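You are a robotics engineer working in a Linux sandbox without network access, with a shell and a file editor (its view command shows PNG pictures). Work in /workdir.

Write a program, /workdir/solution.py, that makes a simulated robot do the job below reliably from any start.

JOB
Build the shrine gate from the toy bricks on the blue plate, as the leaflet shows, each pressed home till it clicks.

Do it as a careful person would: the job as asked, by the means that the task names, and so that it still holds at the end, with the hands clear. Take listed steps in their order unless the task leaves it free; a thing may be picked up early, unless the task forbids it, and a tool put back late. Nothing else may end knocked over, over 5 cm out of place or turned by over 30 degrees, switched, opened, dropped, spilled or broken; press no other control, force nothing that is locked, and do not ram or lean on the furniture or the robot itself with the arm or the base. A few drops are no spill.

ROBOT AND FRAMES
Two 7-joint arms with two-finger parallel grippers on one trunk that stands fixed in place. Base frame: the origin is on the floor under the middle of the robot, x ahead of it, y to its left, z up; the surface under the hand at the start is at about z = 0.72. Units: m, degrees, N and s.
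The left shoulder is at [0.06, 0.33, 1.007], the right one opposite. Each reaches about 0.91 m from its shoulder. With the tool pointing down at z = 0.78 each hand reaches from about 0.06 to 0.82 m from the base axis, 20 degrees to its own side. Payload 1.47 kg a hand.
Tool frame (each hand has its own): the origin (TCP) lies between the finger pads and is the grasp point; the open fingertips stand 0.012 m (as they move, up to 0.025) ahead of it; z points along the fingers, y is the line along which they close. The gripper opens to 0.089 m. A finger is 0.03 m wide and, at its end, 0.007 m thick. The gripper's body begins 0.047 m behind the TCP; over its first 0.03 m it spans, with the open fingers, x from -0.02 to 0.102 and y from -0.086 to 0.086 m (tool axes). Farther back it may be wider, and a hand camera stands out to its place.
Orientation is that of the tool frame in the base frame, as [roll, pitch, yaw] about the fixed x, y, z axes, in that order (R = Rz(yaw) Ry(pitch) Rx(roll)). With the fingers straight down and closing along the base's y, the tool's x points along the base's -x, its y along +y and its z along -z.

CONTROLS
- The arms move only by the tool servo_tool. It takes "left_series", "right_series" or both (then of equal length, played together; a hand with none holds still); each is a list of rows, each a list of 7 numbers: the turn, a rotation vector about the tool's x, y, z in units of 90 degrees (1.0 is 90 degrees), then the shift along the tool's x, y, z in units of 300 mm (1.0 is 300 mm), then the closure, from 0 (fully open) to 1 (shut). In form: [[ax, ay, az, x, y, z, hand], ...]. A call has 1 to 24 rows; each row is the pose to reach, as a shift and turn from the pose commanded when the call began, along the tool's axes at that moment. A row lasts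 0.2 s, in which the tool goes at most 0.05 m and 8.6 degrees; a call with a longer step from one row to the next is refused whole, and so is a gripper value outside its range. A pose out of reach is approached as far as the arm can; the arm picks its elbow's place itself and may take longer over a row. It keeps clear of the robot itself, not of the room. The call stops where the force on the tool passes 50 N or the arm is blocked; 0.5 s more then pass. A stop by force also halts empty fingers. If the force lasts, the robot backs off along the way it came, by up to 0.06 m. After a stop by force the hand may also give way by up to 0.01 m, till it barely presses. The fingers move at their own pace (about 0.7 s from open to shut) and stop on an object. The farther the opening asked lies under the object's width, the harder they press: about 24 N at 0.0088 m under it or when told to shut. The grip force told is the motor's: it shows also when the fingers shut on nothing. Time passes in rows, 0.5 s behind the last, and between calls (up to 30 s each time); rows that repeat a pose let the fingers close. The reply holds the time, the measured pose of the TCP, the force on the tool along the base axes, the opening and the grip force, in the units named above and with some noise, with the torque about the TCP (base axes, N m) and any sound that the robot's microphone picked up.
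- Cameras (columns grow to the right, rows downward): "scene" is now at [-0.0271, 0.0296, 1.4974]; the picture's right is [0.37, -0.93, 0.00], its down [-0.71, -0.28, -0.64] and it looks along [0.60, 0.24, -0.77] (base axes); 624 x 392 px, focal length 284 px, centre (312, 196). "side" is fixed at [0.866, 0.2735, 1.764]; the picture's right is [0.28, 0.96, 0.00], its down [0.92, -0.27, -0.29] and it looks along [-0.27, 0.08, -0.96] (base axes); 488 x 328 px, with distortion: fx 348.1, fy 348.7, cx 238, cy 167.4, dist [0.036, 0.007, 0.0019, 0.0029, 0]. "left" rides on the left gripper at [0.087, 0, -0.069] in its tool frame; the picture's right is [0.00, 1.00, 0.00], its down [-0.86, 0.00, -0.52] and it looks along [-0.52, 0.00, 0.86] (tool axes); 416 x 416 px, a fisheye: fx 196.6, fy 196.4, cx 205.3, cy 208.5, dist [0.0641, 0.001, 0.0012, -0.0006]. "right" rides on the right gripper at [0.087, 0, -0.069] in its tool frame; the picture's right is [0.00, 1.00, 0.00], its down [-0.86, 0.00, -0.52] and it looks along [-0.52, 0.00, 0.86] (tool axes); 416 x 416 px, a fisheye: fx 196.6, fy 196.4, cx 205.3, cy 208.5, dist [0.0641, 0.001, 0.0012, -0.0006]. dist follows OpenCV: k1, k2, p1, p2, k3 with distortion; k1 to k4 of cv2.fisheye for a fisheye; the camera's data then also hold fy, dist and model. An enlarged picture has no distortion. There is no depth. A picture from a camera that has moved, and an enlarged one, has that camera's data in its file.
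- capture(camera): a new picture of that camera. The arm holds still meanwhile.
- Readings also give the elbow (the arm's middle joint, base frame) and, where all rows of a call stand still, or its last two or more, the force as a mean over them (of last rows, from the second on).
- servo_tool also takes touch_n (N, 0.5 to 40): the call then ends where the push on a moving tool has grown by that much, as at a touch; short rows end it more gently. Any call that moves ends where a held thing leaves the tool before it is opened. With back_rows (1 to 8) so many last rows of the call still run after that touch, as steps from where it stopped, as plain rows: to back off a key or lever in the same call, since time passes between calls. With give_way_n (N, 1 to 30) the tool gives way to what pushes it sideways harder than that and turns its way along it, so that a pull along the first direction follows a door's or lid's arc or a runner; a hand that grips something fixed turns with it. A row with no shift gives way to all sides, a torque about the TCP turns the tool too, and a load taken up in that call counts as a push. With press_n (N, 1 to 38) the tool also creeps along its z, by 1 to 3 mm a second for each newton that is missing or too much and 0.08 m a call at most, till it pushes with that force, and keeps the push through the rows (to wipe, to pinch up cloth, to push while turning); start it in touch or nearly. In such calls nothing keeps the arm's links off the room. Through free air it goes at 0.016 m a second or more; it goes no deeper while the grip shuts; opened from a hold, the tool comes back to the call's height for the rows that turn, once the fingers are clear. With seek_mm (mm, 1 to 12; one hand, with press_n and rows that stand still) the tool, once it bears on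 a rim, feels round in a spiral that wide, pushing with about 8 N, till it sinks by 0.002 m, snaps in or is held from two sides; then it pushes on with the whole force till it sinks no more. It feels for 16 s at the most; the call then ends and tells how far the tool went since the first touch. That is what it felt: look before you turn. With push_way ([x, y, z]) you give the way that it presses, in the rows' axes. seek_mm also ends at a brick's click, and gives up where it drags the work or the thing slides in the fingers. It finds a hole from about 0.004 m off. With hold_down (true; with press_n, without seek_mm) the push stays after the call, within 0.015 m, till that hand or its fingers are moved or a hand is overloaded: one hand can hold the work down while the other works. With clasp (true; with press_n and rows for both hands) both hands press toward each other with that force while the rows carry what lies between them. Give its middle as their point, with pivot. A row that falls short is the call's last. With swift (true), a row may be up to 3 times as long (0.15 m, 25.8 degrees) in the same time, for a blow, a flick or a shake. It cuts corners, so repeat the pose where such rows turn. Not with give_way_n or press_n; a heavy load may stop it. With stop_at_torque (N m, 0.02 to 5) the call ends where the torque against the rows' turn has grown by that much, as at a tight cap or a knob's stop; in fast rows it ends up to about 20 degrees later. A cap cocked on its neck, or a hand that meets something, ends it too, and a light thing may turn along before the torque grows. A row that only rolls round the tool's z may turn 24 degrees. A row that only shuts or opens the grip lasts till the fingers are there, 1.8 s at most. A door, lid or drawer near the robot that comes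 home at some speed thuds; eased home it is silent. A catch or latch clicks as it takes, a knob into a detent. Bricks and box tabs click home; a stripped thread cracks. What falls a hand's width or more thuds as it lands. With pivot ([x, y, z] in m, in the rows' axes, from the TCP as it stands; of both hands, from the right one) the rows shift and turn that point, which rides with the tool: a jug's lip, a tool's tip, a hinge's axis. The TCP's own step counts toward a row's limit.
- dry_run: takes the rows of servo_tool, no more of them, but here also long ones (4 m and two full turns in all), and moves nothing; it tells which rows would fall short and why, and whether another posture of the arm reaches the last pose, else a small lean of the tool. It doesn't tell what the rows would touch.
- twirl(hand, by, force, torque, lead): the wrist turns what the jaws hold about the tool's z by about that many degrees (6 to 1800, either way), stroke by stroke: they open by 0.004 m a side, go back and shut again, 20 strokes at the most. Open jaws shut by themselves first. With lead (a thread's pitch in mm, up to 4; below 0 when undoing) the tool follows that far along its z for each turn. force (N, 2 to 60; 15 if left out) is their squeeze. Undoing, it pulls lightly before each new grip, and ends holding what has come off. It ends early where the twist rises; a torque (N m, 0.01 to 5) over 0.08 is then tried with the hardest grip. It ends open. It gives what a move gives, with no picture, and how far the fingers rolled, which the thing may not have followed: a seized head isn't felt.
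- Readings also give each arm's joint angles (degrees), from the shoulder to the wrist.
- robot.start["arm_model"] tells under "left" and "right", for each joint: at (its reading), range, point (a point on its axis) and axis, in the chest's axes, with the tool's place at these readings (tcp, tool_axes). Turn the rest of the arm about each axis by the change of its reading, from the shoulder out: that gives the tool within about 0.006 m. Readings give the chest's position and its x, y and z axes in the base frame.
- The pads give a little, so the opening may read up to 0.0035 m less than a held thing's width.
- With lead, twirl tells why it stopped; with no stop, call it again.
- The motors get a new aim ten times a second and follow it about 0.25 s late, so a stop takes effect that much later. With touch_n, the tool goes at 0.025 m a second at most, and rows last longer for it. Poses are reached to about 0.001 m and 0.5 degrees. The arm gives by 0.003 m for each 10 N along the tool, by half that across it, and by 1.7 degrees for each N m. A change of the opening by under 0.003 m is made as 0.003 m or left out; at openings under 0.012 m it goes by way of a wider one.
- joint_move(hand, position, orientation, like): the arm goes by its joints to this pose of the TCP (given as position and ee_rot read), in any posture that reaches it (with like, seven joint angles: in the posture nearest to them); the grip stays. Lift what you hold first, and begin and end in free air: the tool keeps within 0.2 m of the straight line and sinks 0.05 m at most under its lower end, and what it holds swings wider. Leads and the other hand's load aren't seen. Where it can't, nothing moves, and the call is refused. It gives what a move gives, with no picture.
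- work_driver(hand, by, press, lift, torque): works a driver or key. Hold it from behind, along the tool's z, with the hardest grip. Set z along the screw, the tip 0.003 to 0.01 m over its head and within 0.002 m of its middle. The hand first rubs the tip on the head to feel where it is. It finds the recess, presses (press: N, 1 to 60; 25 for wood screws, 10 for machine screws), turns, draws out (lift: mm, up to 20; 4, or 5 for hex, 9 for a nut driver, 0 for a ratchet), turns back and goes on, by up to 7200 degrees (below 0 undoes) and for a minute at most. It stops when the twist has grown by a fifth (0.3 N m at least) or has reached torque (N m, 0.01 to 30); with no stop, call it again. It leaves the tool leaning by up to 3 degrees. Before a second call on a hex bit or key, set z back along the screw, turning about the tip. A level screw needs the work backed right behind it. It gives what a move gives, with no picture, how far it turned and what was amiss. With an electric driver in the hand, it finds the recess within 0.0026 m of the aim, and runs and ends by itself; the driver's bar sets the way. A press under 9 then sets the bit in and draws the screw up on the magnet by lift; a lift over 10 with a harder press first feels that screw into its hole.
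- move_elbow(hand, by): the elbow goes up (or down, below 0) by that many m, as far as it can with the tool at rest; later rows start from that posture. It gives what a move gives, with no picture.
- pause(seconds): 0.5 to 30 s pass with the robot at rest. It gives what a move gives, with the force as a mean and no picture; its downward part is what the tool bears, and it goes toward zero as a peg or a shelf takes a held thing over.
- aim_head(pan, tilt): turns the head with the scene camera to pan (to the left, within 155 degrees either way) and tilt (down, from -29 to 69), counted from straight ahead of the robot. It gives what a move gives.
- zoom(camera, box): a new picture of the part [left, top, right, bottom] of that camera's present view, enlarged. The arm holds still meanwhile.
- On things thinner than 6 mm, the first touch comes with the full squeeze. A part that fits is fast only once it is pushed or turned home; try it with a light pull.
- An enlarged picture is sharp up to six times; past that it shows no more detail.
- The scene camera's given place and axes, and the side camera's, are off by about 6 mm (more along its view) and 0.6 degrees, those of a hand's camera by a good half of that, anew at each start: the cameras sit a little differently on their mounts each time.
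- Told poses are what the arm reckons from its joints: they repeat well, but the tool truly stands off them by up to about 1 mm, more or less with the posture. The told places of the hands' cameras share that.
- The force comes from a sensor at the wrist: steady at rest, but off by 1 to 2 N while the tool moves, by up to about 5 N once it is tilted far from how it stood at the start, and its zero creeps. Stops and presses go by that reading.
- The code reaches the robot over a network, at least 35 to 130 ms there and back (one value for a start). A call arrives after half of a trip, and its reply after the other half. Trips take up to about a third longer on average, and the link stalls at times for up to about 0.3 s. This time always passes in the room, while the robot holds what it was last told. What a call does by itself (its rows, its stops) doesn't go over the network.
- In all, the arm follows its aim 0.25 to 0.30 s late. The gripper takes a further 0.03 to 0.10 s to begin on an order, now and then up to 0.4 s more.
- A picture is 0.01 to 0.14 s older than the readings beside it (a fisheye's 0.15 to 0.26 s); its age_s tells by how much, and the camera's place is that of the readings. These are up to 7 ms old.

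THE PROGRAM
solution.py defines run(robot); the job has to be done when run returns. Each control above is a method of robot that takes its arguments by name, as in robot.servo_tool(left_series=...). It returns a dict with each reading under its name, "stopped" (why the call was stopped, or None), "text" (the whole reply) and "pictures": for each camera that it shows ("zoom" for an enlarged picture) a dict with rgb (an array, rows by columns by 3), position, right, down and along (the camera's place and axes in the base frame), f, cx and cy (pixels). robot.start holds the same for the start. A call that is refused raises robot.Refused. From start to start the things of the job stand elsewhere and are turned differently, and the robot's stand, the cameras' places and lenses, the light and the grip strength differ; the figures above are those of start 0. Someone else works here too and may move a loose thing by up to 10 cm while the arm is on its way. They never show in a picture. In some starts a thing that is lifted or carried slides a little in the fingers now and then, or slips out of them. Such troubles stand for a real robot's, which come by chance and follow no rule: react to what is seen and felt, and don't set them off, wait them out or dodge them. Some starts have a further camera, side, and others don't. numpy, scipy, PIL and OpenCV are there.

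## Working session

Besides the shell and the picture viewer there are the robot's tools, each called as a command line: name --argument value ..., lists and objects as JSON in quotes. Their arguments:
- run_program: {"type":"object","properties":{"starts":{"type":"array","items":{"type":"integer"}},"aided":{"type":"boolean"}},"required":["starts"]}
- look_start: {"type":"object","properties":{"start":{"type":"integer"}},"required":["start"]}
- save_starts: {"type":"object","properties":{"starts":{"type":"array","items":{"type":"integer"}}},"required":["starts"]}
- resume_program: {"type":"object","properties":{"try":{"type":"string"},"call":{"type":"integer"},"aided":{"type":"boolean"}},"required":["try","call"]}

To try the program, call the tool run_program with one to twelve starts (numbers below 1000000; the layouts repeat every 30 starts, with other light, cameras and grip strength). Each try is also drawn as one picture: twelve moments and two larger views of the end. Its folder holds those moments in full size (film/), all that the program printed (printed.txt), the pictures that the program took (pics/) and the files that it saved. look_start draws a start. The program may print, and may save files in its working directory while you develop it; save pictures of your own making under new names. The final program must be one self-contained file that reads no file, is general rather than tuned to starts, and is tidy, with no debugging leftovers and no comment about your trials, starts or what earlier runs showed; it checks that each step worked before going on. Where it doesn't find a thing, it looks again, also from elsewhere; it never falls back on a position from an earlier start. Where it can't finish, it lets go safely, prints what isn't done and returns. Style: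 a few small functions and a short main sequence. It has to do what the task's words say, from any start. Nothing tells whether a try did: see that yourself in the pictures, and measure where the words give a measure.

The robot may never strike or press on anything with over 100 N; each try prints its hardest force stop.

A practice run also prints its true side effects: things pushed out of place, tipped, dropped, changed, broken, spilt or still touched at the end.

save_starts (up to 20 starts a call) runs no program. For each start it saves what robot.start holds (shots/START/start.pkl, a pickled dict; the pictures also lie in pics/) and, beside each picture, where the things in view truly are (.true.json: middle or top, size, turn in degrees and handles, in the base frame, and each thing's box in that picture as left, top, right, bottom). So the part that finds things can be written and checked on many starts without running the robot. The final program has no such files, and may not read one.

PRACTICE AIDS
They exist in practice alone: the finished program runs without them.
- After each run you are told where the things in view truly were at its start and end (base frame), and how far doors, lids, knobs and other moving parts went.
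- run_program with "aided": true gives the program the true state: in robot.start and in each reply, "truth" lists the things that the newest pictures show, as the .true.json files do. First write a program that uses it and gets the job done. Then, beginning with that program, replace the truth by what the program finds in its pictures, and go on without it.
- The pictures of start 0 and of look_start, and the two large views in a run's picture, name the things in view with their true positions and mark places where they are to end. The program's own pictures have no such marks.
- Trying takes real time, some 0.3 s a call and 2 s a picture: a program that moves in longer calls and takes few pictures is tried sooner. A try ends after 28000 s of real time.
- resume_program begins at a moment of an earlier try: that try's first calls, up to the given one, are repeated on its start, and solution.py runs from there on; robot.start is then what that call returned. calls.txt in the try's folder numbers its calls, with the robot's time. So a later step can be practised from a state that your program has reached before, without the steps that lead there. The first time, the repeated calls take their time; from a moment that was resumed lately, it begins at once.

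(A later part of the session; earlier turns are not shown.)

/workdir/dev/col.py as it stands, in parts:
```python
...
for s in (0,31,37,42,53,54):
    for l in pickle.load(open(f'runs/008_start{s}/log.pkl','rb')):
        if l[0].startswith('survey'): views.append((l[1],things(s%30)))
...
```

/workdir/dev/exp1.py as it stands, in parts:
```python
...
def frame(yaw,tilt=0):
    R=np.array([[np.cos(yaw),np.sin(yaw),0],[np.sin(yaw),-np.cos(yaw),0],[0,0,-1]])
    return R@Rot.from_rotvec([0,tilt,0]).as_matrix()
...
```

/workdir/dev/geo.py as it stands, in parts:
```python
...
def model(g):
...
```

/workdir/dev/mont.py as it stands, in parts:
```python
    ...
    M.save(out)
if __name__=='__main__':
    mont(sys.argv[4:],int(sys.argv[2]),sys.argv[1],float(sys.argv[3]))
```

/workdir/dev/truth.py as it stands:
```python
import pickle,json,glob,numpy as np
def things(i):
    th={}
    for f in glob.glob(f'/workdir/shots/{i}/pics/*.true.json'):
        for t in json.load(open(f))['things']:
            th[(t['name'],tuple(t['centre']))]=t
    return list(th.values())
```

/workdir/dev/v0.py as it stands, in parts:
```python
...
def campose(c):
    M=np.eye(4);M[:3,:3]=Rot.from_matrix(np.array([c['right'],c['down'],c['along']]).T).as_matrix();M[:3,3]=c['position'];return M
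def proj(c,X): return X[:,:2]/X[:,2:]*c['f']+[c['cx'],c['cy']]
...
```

View /workdir/dev/m1.png

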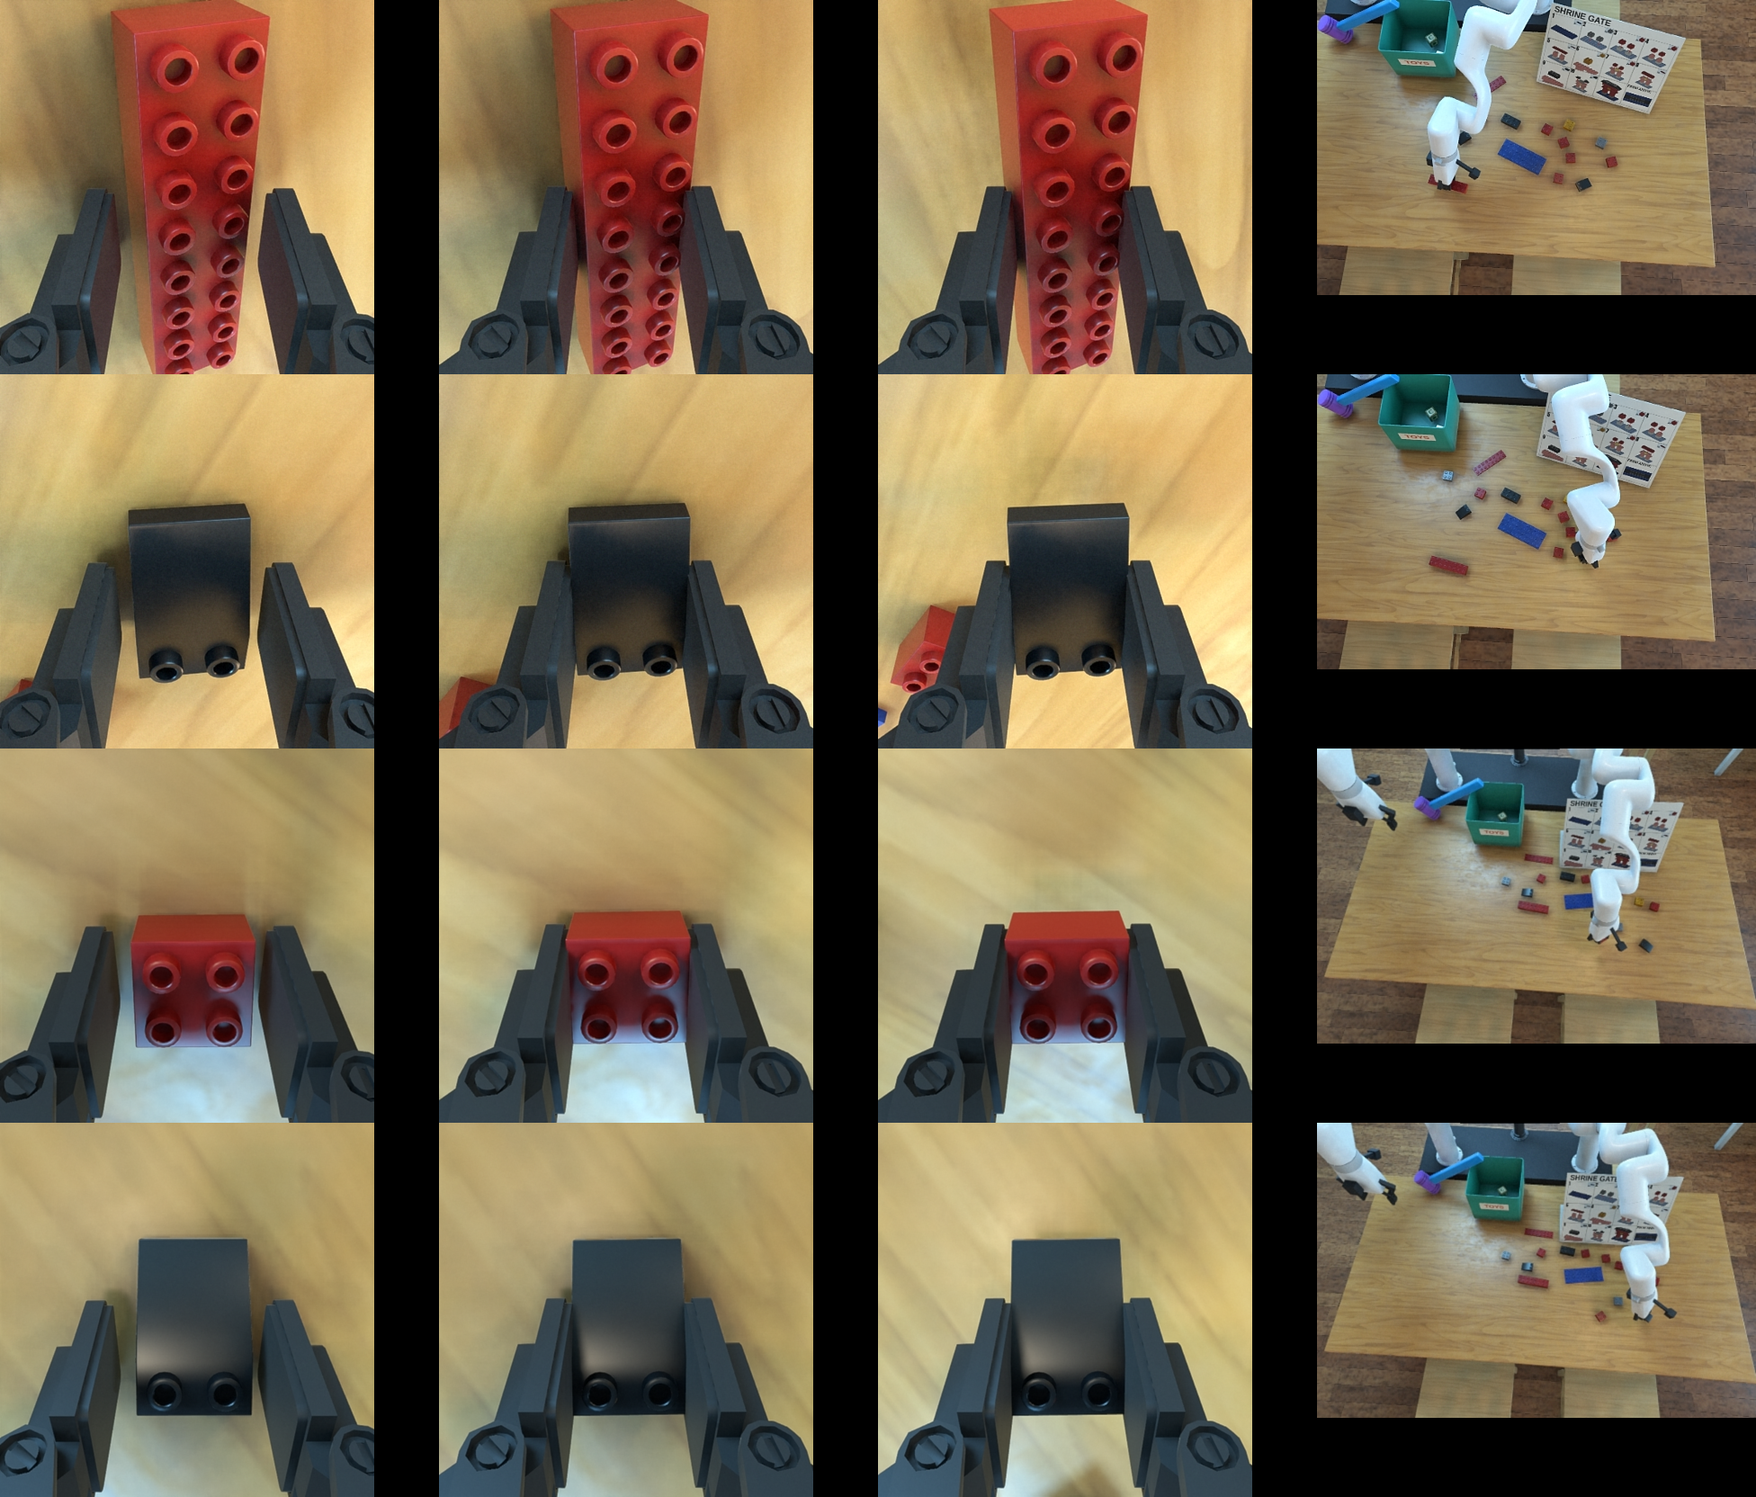

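```bash
cd /workdir; mkdir -p src; cat > src/a_models.py <<'E'
"""Build the shrine gate from toy bricks with the left arm and its hand camera."""
import itertools
from dataclasses import dataclass

import cv2
import numpy as np
from scipy import ndimage
from scipy.optimize import least_squares
from scipy.spatial.transform import Rotation

PITCH, BRICK, PLATE, STUD = 0.016, 0.0192, 0.0064, 0.0042
STUD_RINGS = (0.0029, 0.0047)
SEAM = 0.0001
TABLE = 0.72
SHOULDER = np.array([0.06, 0.33, 1.007])
FULL_OPENING = 0.0887
DEG = np.pi / 180


class Setback(Exception):
    """A step did not work out."""


# ---------------------------------------------------------------- geometry

def pose(shift=(0, 0, 0), turn=(0, 0, 0)):
    matrix = np.eye(4)
    matrix[:3, :3] = Rotation.from_rotvec(turn).as_matrix()
    matrix[:3, 3] = shift
    return matrix


def level(x, y, z, yaw=0.0):
    return pose((x, y, z), (0, 0, yaw))


def raised(matrix, height):
    return pose((0, 0, height)) @ matrix


def apply(matrix, points):
    return np.asarray(points) @ matrix[:3, :3].T + matrix[:3, 3]


def turn_of(matrix):
    return Rotation.from_matrix(matrix[:3, :3]).as_rotvec()


def yaw_of(matrix):
    return np.arctan2(matrix[1, 0], matrix[0, 0])


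def wrap(angle):
    return (angle + np.pi) % (2 * np.pi) - np.pi


def spread(reach, step):
    count = int(round(reach / step))
    return np.arange(-count, count + 1) * step


def grid(*axes):
    return np.stack(np.meshgrid(*axes, indexing="ij"), -1).reshape(-1, len(axes))


inv, norm = np.linalg.inv, np.linalg.norm
DOWN = pose(turn=(np.pi, 0, 0))


@dataclass
class Model:
    """Edge samples (straight ones and stud rings) and the convex solids that can hide them."""
    points: np.ndarray
    tangents: np.ndarray
    straight: np.ndarray
    solids: list

    def at(self, matrix):
        back = inv(matrix)
        return Model(apply(matrix, self.points), self.tangents @ matrix[:3, :3].T,
                     self.straight, [planes @ back for planes in self.solids])

    def __add__(self, other):
        return Model(np.r_[self.points, other.points], np.r_[self.tangents, other.tangents],
                     np.r_[self.straight, other.straight], self.solids + other.solids)


def prism(profile, low, high, spacing=0.002):
    """A convex x-z profile (counter-clockwise) drawn out along y from low to high."""
    lines, planes = [], [(0, -1, 0, low), (0, 1, 0, -high)]
    for (x0, z0), (x1, z1) in zip(profile, profile[1:] + profile[:1]):
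        lines += [((x0, y, z0), (x1, y, z1)) for y in (low, high)]
        lines.append(((x0, low, z0), (x0, high, z0)))
        normal = np.array([z1 - z0, 0, x0 - x1]) / np.hypot(z1 - z0, x0 - x1)
        planes.append((*normal, -normal @ (x0, 0, z0)))
    points, tangents = [], []
    for start, end in np.array(lines):
        count = max(1, int(norm(end - start) / spacing))
        points += [start + (end - start) * (k + 0.5) / count for k in range(count)]
        tangents += [(end - start) / norm(end - start)] * count
    return Model(np.array(points), np.array(tangents), np.ones(len(points), bool), [np.array(planes)])


def block(xs, ys, zs, spacing=0.002):
    return prism([(xs[0], zs[0]), (xs[1], zs[0]), (xs[1], zs[1]), (xs[0], zs[1])], *ys, spacing)


def rings(centres, radii):
    angles = (np.arange(12) + 0.5) * np.pi / 6
    out = np.c_[np.cos(angles), np.sin(angles), 0 * angles]
    points = np.concatenate([centre + radius * out for centre in centres for radius in radii])
    tangents = np.tile(np.cross((0, 0, 1), out), (len(centres) * len(radii), 1))
    return Model(points, tangents, np.zeros(len(points), bool), [])


class Kind:
    """A sort of piece. Its origin is the middle of its underside; a slope falls toward +x."""

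    def __init__(self, name, colour, long, wide, height, sloped=False):
        self.name, self.colour, self.height, self.sloped = name, colour, height, sloped
        self.length, self.width = long * PITCH, wide * PITCH
        self.symmetry = 1 if sloped else 4 if long == wide else 2
        x, y = self.length / 2 - SEAM, self.width / 2 - SEAM
        top = [(x, 0.0036), (PITCH - x, height)] if sloped else [(x, height)]
        columns = (np.arange(1 if sloped else long) - (long - 1) / 2) * PITCH
        studs = grid(columns, (np.arange(wide) - (wide - 1) / 2) * PITCH, [height + STUD])
        self.model = prism([(-x, 0), (x, 0), *top, (-x, height)], -y, y) + rings(studs, STUD_RINGS)


BASE = Kind("blue base plate", "blue", 10, 4, PLATE)
GREY = Kind("grey 2x2 brick", "grey", 2, 2, BRICK)
RED = Kind("red 2x2 brick", "red", 2, 2, BRICK)
YELLOW = Kind("yellow 2x2 brick", "yellow", 2, 2, BRICK)
TIE = Kind("red 2x8 plate", "red", 8, 2, PLATE)
LINTEL = Kind("red 2x8 brick", "red", 8, 2, BRICK)
RIDGE = Kind("black 2x4 brick", "black", 4, 2, BRICK)
SLOPE = Kind("black 2x3 slope", "black", 3, 2, BRICK, sloped=True)
LOOSE_KINDS = (GREY, RED, YELLOW, TIE, LINTEL, RIDGE, SLOPE)


@dataclass
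class Step:
    """One piece of the leaflet: where it sits on the base plate and how many studs it takes."""
    kind: Kind
    along: float
    bricks: int
    plates: int
    studs: int
    beside: bool = False

    @property
    def seat(self):
        return level(self.along * PITCH, 0, self.bricks * BRICK + self.plates * PLATE, np.pi * (self.along < 0))


LEAFLET = [
    Step(GREY, 2, 0, 1, 4), Step(GREY, -2, 0, 1, 4),
    Step(RED, 2, 1, 1, 4), Step(RED, -2, 1, 1, 4),
    Step(RED, 2, 2, 1, 4), Step(RED, -2, 2, 1, 4),
    Step(TIE, 0, 3, 1, 8),
    Step(YELLOW, 0, 3, 2, 4),
    Step(RED, 2, 3, 2, 4, beside=True), Step(RED, -2, 3, 2, 4, beside=True),
    Step(LINTEL, 0, 4, 2, 12),
    Step(RIDGE, 0, 5, 2, 8),
    Step(SLOPE, 3.5, 5, 2, 4, beside=True), Step(SLOPE, -3.5, 5, 2, 4, beside=True),
]


def tip_length(opening):
    """How far the fingertips stand ahead of the TCP: they swing on links as they close."""
    return np.sqrt(0.055 ** 2 - (opening / 2 - 0.009) ** 2) - 0.030


def hand_model(opening):
    """Gripper body and fingers in the tool frame."""
    tip, inner = tip_length(opening), opening / 2
    finger = (block((-0.0155, 0.0155), (inner, inner + 0.0075), (tip - 0.016, tip), 0.005)
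              + block((-0.0155, 0.0155), (inner, inner + 0.013), (tip - 0.036, tip - 0.016), 0.005)
              + block((-0.018, 0.018), (inner, inner + 0.022), (tip - 0.052, tip - 0.036), 0.008)
              + block((-0.02, 0.02), (inner, inner + 0.042), (-0.09, tip - 0.052), 0.008))
    body = block((-0.039, 0.039), (-0.05, 0.05), (-0.15, -0.047), 0.012)
    return body + finger + finger.at(level(0, 0, 0, np.pi))


CAMERA_BLOCK = block((0.04, 0.102), (-0.025, 0.025), (-0.12, -0.047), 0.012)

E
cat > src/b_vision.py <<'E'

# ---------------------------------------------------------------- vision

COLOURS = ("wood", "blue", "red", "yellow", "grey", "black")


def colour_labels(rgb):
    """Index into COLOURS for each pixel, judged against the table's wood in the same picture."""
    rgb = cv2.GaussianBlur(rgb, (0, 0), 0.7) + 6
    red, green, blue = rgb.transpose(2, 0, 1)
    wood = (green > 60) & (green < red * 1.02) & (green > red * 0.72) & (blue > green * 0.45) & (blue < green * 0.82)
    table = np.median(rgb[wood], 0) if wood.mean() > 0.02 else np.array([156.0, 136, 90])
    red, light, blue = np.log(rgb / table).transpose(2, 0, 1)
    warm, cold = red - light, blue - light
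    tests = [cold > 0.72, warm + 0.45 * cold > 0.27, (cold < -0.26) & (light > -0.8), light < -0.65,
             (cold > 0.3) & (light < 0.12)]
    return np.select(tests, [COLOURS.index(c) for c in ("blue", "red", "yellow", "black", "grey")], 0)


def hidden(points, eye, solids):
    """Which points have one of the convex solids between them and the eye."""
    covered = np.zeros(len(points), bool)
    for planes in solids:
        start = planes[:, :3] @ points.T + planes[:, 3:] + 0.0002
        rate = (planes[:, :3] @ eye + planes[:, 3] + 0.0002)[:, None] - start
        cross = -start / np.where(abs(rate) < 1e-12, 1e-12, rate)
        covered |= np.where(rate < 0, cross, 0).max(0, initial=0) < np.where(rate >= 0, cross, 1).min(0, initial=1)
    return covered


def camera_pose(picture):
    axes = np.array([picture["right"], picture["down"], picture["along"]]).T
    return pose(picture["position"], Rotation.from_matrix(axes).as_rotvec())


class View:
    """A picture of the hand camera, with its corrected pose and the solids that block it."""

    def __init__(self, picture, mount, blockers):
        self.lens, self.blockers = picture, blockers
        self.rgb = np.asarray(picture["rgb"], np.float32)
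        self.fisheye = picture.get("model") == "fisheye"
        self.told = camera_pose(picture)
        self.pose = self.told @ mount
        self.eye = self.pose[:3, 3]
        self.labels = colour_labels(self.rgb)
        self.tensors = {}

    def project(self, points):
        local, lens = (points - self.eye) @ self.pose[:3, :3], self.lens
        if self.fisheye:
            radius = np.maximum(norm(local[..., :2], axis=-1, keepdims=True), 1e-9)
            angle = np.arctan2(radius, local[..., 2:])
            flat = local[..., :2] / radius * angle * np.polyval([*lens["dist"][::-1], 1], angle ** 2)
        else:
            flat = local[..., :2] / np.maximum(local[..., 2:], 1e-3)
        return flat * (lens["f"], lens.get("fy", lens["f"])) + (lens["cx"], lens["cy"])

    def scale(self, point):
        """Pixels per metre at a point."""
        return self.lens["f"] / (norm(point - self.eye) if self.fisheye else (point - self.eye) @ self.pose[:3, 2])

    def sees(self, points, solids=()):
        pixels, size = self.project(points), np.array(self.rgb.shape[1::-1])
        seen = ((pixels > 3) & (pixels < size - 4)).all(1)
        if self.fisheye:
            seen &= norm(pixels - size / 2, axis=1) < 0.52 * size[0]
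        seen[seen] = ~hidden(points[seen], self.eye, [*self.blockers, *solids])
        return seen

    def read(self, image, pixels):
        column = np.clip(np.rint(pixels[..., 0]).astype(int), 0, image.shape[1] - 1)
        row = np.clip(np.rint(pixels[..., 1]).astype(int), 0, image.shape[0] - 1)
        return image[row, column]

    def edges(self, model):
        """The visible edge samples of a placed model: their mask, pixels and normals in the picture."""
        seen = self.sees(model.points, model.solids)
        pixels = self.project(model.points[seen])
        along = self.project(model.points[seen] + 1e-4 * model.tangents[seen]) - pixels
        return seen, pixels, along[:, ::-1] * (1, -1) / np.maximum(norm(along, axis=1, keepdims=True), 1e-9)

    def contrast(self, pixels, normals, blur):
        """How clearly (0 to 1) the picture shows an edge across these normals."""
        blur = max(0.7, round(blur * 2) / 2)
        if blur not in self.tensors:
            smooth = cv2.GaussianBlur(np.sqrt(self.rgb + 10) * 20 * blur, (0, 0), blur)
            down, right = np.gradient(smooth, axis=(0, 1))
            self.tensors[blur] = np.dstack([(right * right).sum(2), (right * down).sum(2), (down * down).sum(2)])
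        tensor, (x, y) = self.read(self.tensors[blur], pixels), normals.T
        across = np.maximum(tensor[..., 0] * x * x + 2 * tensor[..., 1] * x * y + tensor[..., 2] * y * y, 0)
        strength = np.maximum(np.sqrt(across) - np.sqrt(abs(tensor[..., 0] + tensor[..., 2] - across)), 0)
        return strength / (strength + 5)

    def nearest_edge(self, pixels, normals, window):
        """Offset along each normal to the best edge within the window, and that edge's strength."""
        offsets = spread(window + 1, 0.5)
        line = pixels[:, None] + normals[:, None] * offsets[:, None]
        side = normals[:, None, ::-1] * (1, -1)
        profile = sum(cv2.remap(self.rgb, (line + k * side).astype(np.float32), None, cv2.INTER_CUBIC,
                                borderMode=cv2.BORDER_REPLICATE) for k in (-1, 0, 1)) / 3
        slope = norm(profile[:, 2:] - profile[:, :-2], axis=2)
        before, middle, after = slope[:, :-2], slope[:, 1:-1], slope[:, 2:]
        peaks = middle * ((middle >= before) & (middle >= after))
        best = np.arange(len(pixels)), np.argmax(peaks * np.exp(-(offsets[2:-2] / window) ** 2), 1)
        bend = np.minimum(before[best] - 2 * middle[best] + after[best], -1e-6)
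        return offsets[2:-2][best[1]] + np.clip((before[best] - after[best]) / bend / 4, -0.25, 0.25), peaks[best]


def search(views, model, guesses, shifts, blur):
    """For each guess the shift that lays the model's straight edges best on the pictures, best first."""
    chosen = np.flatnonzero(model.straight)[::1 + model.straight.sum() // 500]
    outline = Model(model.points[chosen], model.tangents[chosen], model.straight[chosen], model.solids)
    found = []
    for guess in guesses:
        placed, total, count = outline.at(guess), np.zeros(len(shifts)), 10
        for view in views:
            seen, _, normals = view.edges(placed)
            pixels = view.project(placed.points[seen] + shifts[:, None])
            total += view.contrast(pixels, normals, blur * view.scale(guess[:3, 3])).sum(1)
            count += seen.sum()
        found.append((total.max() / count, pose(shifts[total.argmax()]) @ guess))
    return [matrix for _, matrix in sorted(found, key=lambda item: -item[0])]


def refine(views, model, start, slack, anchor=None):
    """Fit a pose to the edges. slack: how far it may leave the anchor, in m and rad along its own axes."""
    anchor = start if anchor is None else anchor
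    offset = inv(anchor) @ start
    state, slack = np.r_[offset[:3, 3], turn_of(offset)], np.array(slack)
    for reach in (0.0014, 0.0011, 0.0009, 0.0007, 0.0005, 0.0004, 0.0003, 0.0003):
        poses = [anchor @ pose(s[:3], s[3:]) for s in state + np.r_[np.zeros((1, 6)), np.eye(6) * 1e-5]]
        placed, normal, pull = model.at(poses[0]), np.diag(slack ** -2), -state / slack ** 2
        for view in views:
            seen, pixels, normals = view.edges(placed)
            if seen.any():
                window = max(1.5, reach * view.scale(placed.points[seen].mean(0)))
                miss, strength = view.nearest_edge(pixels, normals, window)
                rates = np.array([((view.project(apply(p, model.points[seen])) - pixels) * normals).sum(1)
                                  for p in poses[1:]]) / 1e-5
                weight = strength ** 2 / (strength ** 2 + 36) / (1 + (miss / (0.35 * window)) ** 2)
                normal, pull = normal + (rates * weight) @ rates.T, pull + rates @ (weight * miss)
        state = state + np.linalg.solve(normal, pull)
    return anchor @ pose(state[:3], state[3:])


def support(views, model, matrix):
    """The share of the model's visible edges that the pictures confirm."""
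    placed, hits = model.at(matrix), [np.zeros(10)]
    for view in views:
        seen, pixels, normals = view.edges(placed)
        if seen.any():
            near = max(0.7, 0.00025 * view.scale(placed.points[seen].mean(0)))
            miss, strength = view.nearest_edge(pixels, normals, 2.5 * near)
            hits.append((abs(miss) < near) * strength ** 2 / (strength ** 2 + 25))
    return np.concatenate(hits).mean()


def match(views, model, guesses, shifts, slack, keep=2):
    """Search coarsely, fit the best few guesses and return the winner as (support, pose)."""
    fits = [refine(views, model, start, slack) for start in search(views, model, guesses, shifts, 0.001)[:keep]]
    return max(((support(views, model, fit), fit) for fit in fits), key=lambda item: item[0])


ON_TABLE = (0.01, 0.01, 0.0004, 0.15 * DEG, 0.15 * DEG, 10 * DEG)
FREE = (0.01, 0.01, 0.01, 2 * DEG, 2 * DEG, 10 * DEG)


def match_on_table(views, model, guess, reach, turns, slack=ON_TABLE, keep=2):
    steps = spread(reach, 0.002)
    guesses = [guess @ level(0, 0, 0, turn) for turn in turns]
    return match(views, model, guesses, grid(steps, steps, [0]), slack, keep)

E
cat > dev/t1.py <<'E'
import sys,pickle,time;sys.path.insert(0,'dev')
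exec(open('src/a_models.py').read()+open('src/b_vision.py').read())
from truth import things
np.set_printoptions(precision=2,suppress=True,linewidth=170)
def mk(l,mount=np.eye(4),w=0.0887):
    M=np.eye(4);M[:3,:3]=l[4];M[:3,3]=l[3]
    return View(l[1],mount,hand_model(w).at(M).solids)
def draw(v,items,k=2):
    im=cv2.resize(v.rgb.astype(np.uint8),None,fx=k,fy=k,interpolation=cv2.INTER_CUBIC)
    for m,M in items:
        seen,px,n=v.edges(m.at(M))
        for u in px*k+(k-1)/2: cv2.circle(im,tuple(u.round().astype(int)),1 if k>1 else 0,(0,255,0),-1)
    return im
if __name__=='__main__':
  out=[]
  for s in (0,31,37,42,53,54):
    log=pickle.load(open(f'runs/008_start{s}/log.pkl','rb'))
    b=[t for t in things(s%30) if 'base' in t['name']][0];G=level(*b['centre'][:2],.72,b['yaw']*DEG)
    obs=[];t0=time.time()
    for l in [log[3]]+log[6:]:
        v=mk(l);sc,M=match_on_table([v],BASE.model,G,0.012,spread(3*DEG,1.5*DEG),FREE)
        M=refine([v],BASE.model,M,FREE)
        obs.append((v.told,inv(v.pose)@M));print(round(sc,2),round(support([v],BASE.model,M),2),end='; ')
        if s==37: out.append(draw(v,[(BASE.model,M)],1))
    def res(x):
        r=[]
        for told,rel in obs:
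            E=inv(level(*x[6:]))@told@pose(x[:3],x[3:6])@rel
            r+=[*(E[:3,3]/0.0003),*(turn_of(E)/(0.15*DEG))]
        return np.r_[r,x[:3]/0.004,x[3:6]/(0.5*DEG)]
    x=least_squares(res,np.r_[np.zeros(6),G[:3,3],yaw_of(G)],x_scale=1e-3).x
    print(time.time()-t0);print(s,x[:3]*1e3,x[3:6]/DEG,(x[6:9]-G[:3,3])*1e3,round(wrap(x[9]-yaw_of(G))/DEG,2));print(res(x)[:24]*np.tile([.3,.3,.3,.15,.15,.15],4))
    pickle.dump(pose(x[:3],x[3:6]),open(f'dev/mount{s}.pkl','wb'))
    if s in(37,54):
        for l in (log[0],log[2],log[4],log[3]):
            v=mk(l);pal=np.array([(200,170,110),(0,0,255),(255,0,0),(255,255,0),(130,130,130),(0,0,0)],np.uint8)
            im=pal[v.labels]
            cells=grid(np.arange(.0,1.2,.004),np.arange(-.6,1.2,.004),[.72]);px=v.project(cells[hidden(cells,v.eye,v.blockers)]).round().astype(int);px=px[(px.min(1)>=0)&(px.max(1)<416)]
            im[px[:,1],px[:,0]]=(0,255,0);out.append(im)
  cv2.imwrite('dev/m1.png',np.vstack([np.hstack(out[k:k+4]) for k in (0,4,8)])[...,::-1])
E
OMP_NUM_THREADS=1 python3 dev/t1.py
```

```text
0.85 0.84; 0.97 0.97; 0.89 0.89; 0.94 0.94; 2.1504111289978027
0 [-0.07 -1.46  2.46] [-0.32 -0.12 -0.14] [-0.27  1.22 -2.43] 0.09
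[-0.55 -0.2  -2.06 -0.53  0.38  0.05 -0.17  0.36  0.34 -0.41 -0.32 -0.08  0.94 -0.13  0.77  0.03 -0.03  0.08 -0.23 -0.04  0.95  0.34  0.23 -0.05]
0.66 0.67; 0.67 0.96; 0.87 0.87; 0.93 0.93; 1.649212121963501
31 [-1.23  1.32 -2.88] [-0.12  0.02 -0.9 ] [ 0.66 -0.29 -0.63] 0.96
[-0.32 -0.09 -1.01  0.   -1.03 -0.06  0.28 -0.11 -0.47  0.07 -0.37  0.14 -0.2  -0.16  0.68 -0.48  0.23  0.02  0.25  0.36  0.81 -0.28  0.14 -0.1 ]
0.82 0.81; 0.72 0.96; 0.88 0.88; 0.65 0.94; 1.3411190509796143
37 [ 1.03 -0.99  3.62] [ 0.28 -0.14 -0.37] [ 0.89  0.18 -2.14] 0.14
[-0.73  0.33 -2.45  0.26 -0.19 -0.1  -0.36  0.36  0.97 -0.28 -0.25 -0.43  1.25 -0.61  0.8  -0.57 -0.11  0.18 -0.16 -0.08  0.68 -0.    0.26  0.35]
0.83 0.81; 0.97 0.97; 0.59 0.89; 0.65 0.92; 1.1674399375915527
42 [ 1.79 -4.33 -5.36] [ 0.07 -0.31  0.19] [ 0.81 -2.04 -2.7 ] -0.78
[-0.71 -0.58 -2.02  0.78 -0.38 -0.02  0.05 -0.02  1.37 -0.44 -0.19 -0.    0.36  0.23  0.31 -0.54 -0.09  0.07  0.3   0.37  0.33  0.08  0.02 -0.05]
0.87 0.87; 0.97 0.97; 0.88 0.88; 0.94 0.94; 1.1227245330810547
53 [ 1.72 -2.91  0.33] [-0.24 -0.11  0.14] [-0.28 -0.4  -0.16] 0.07
[ 0.09  0.02 -0.03 -0.53 -0.14  0.13  0.2  -0.19 -0.29  0.08 -0.57 -0.09 -0.4   0.06  0.41 -0.31  0.03 -0.07  0.11  0.12 -0.09 -0.08  0.13  0.03]
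0.87 0.87; 0.96 0.96; 0.87 0.87; 0.93 0.93; 1.2870047092437744
54 [ 2.23 -0.35 -0.11] [-0.08 -0.21  0.67] [ 0.19 -0.37 -2.02] -0.58
[-0.4  -0.24 -1.9  -0.18  0.12 -0.1   0.02 -0.03  1.01 -0.22 -0.28 -0.09  0.13  0.01  0.51 -0.2  -0.17  0.06  0.25  0.26  0.37  0.09  0.19  0.12]
```

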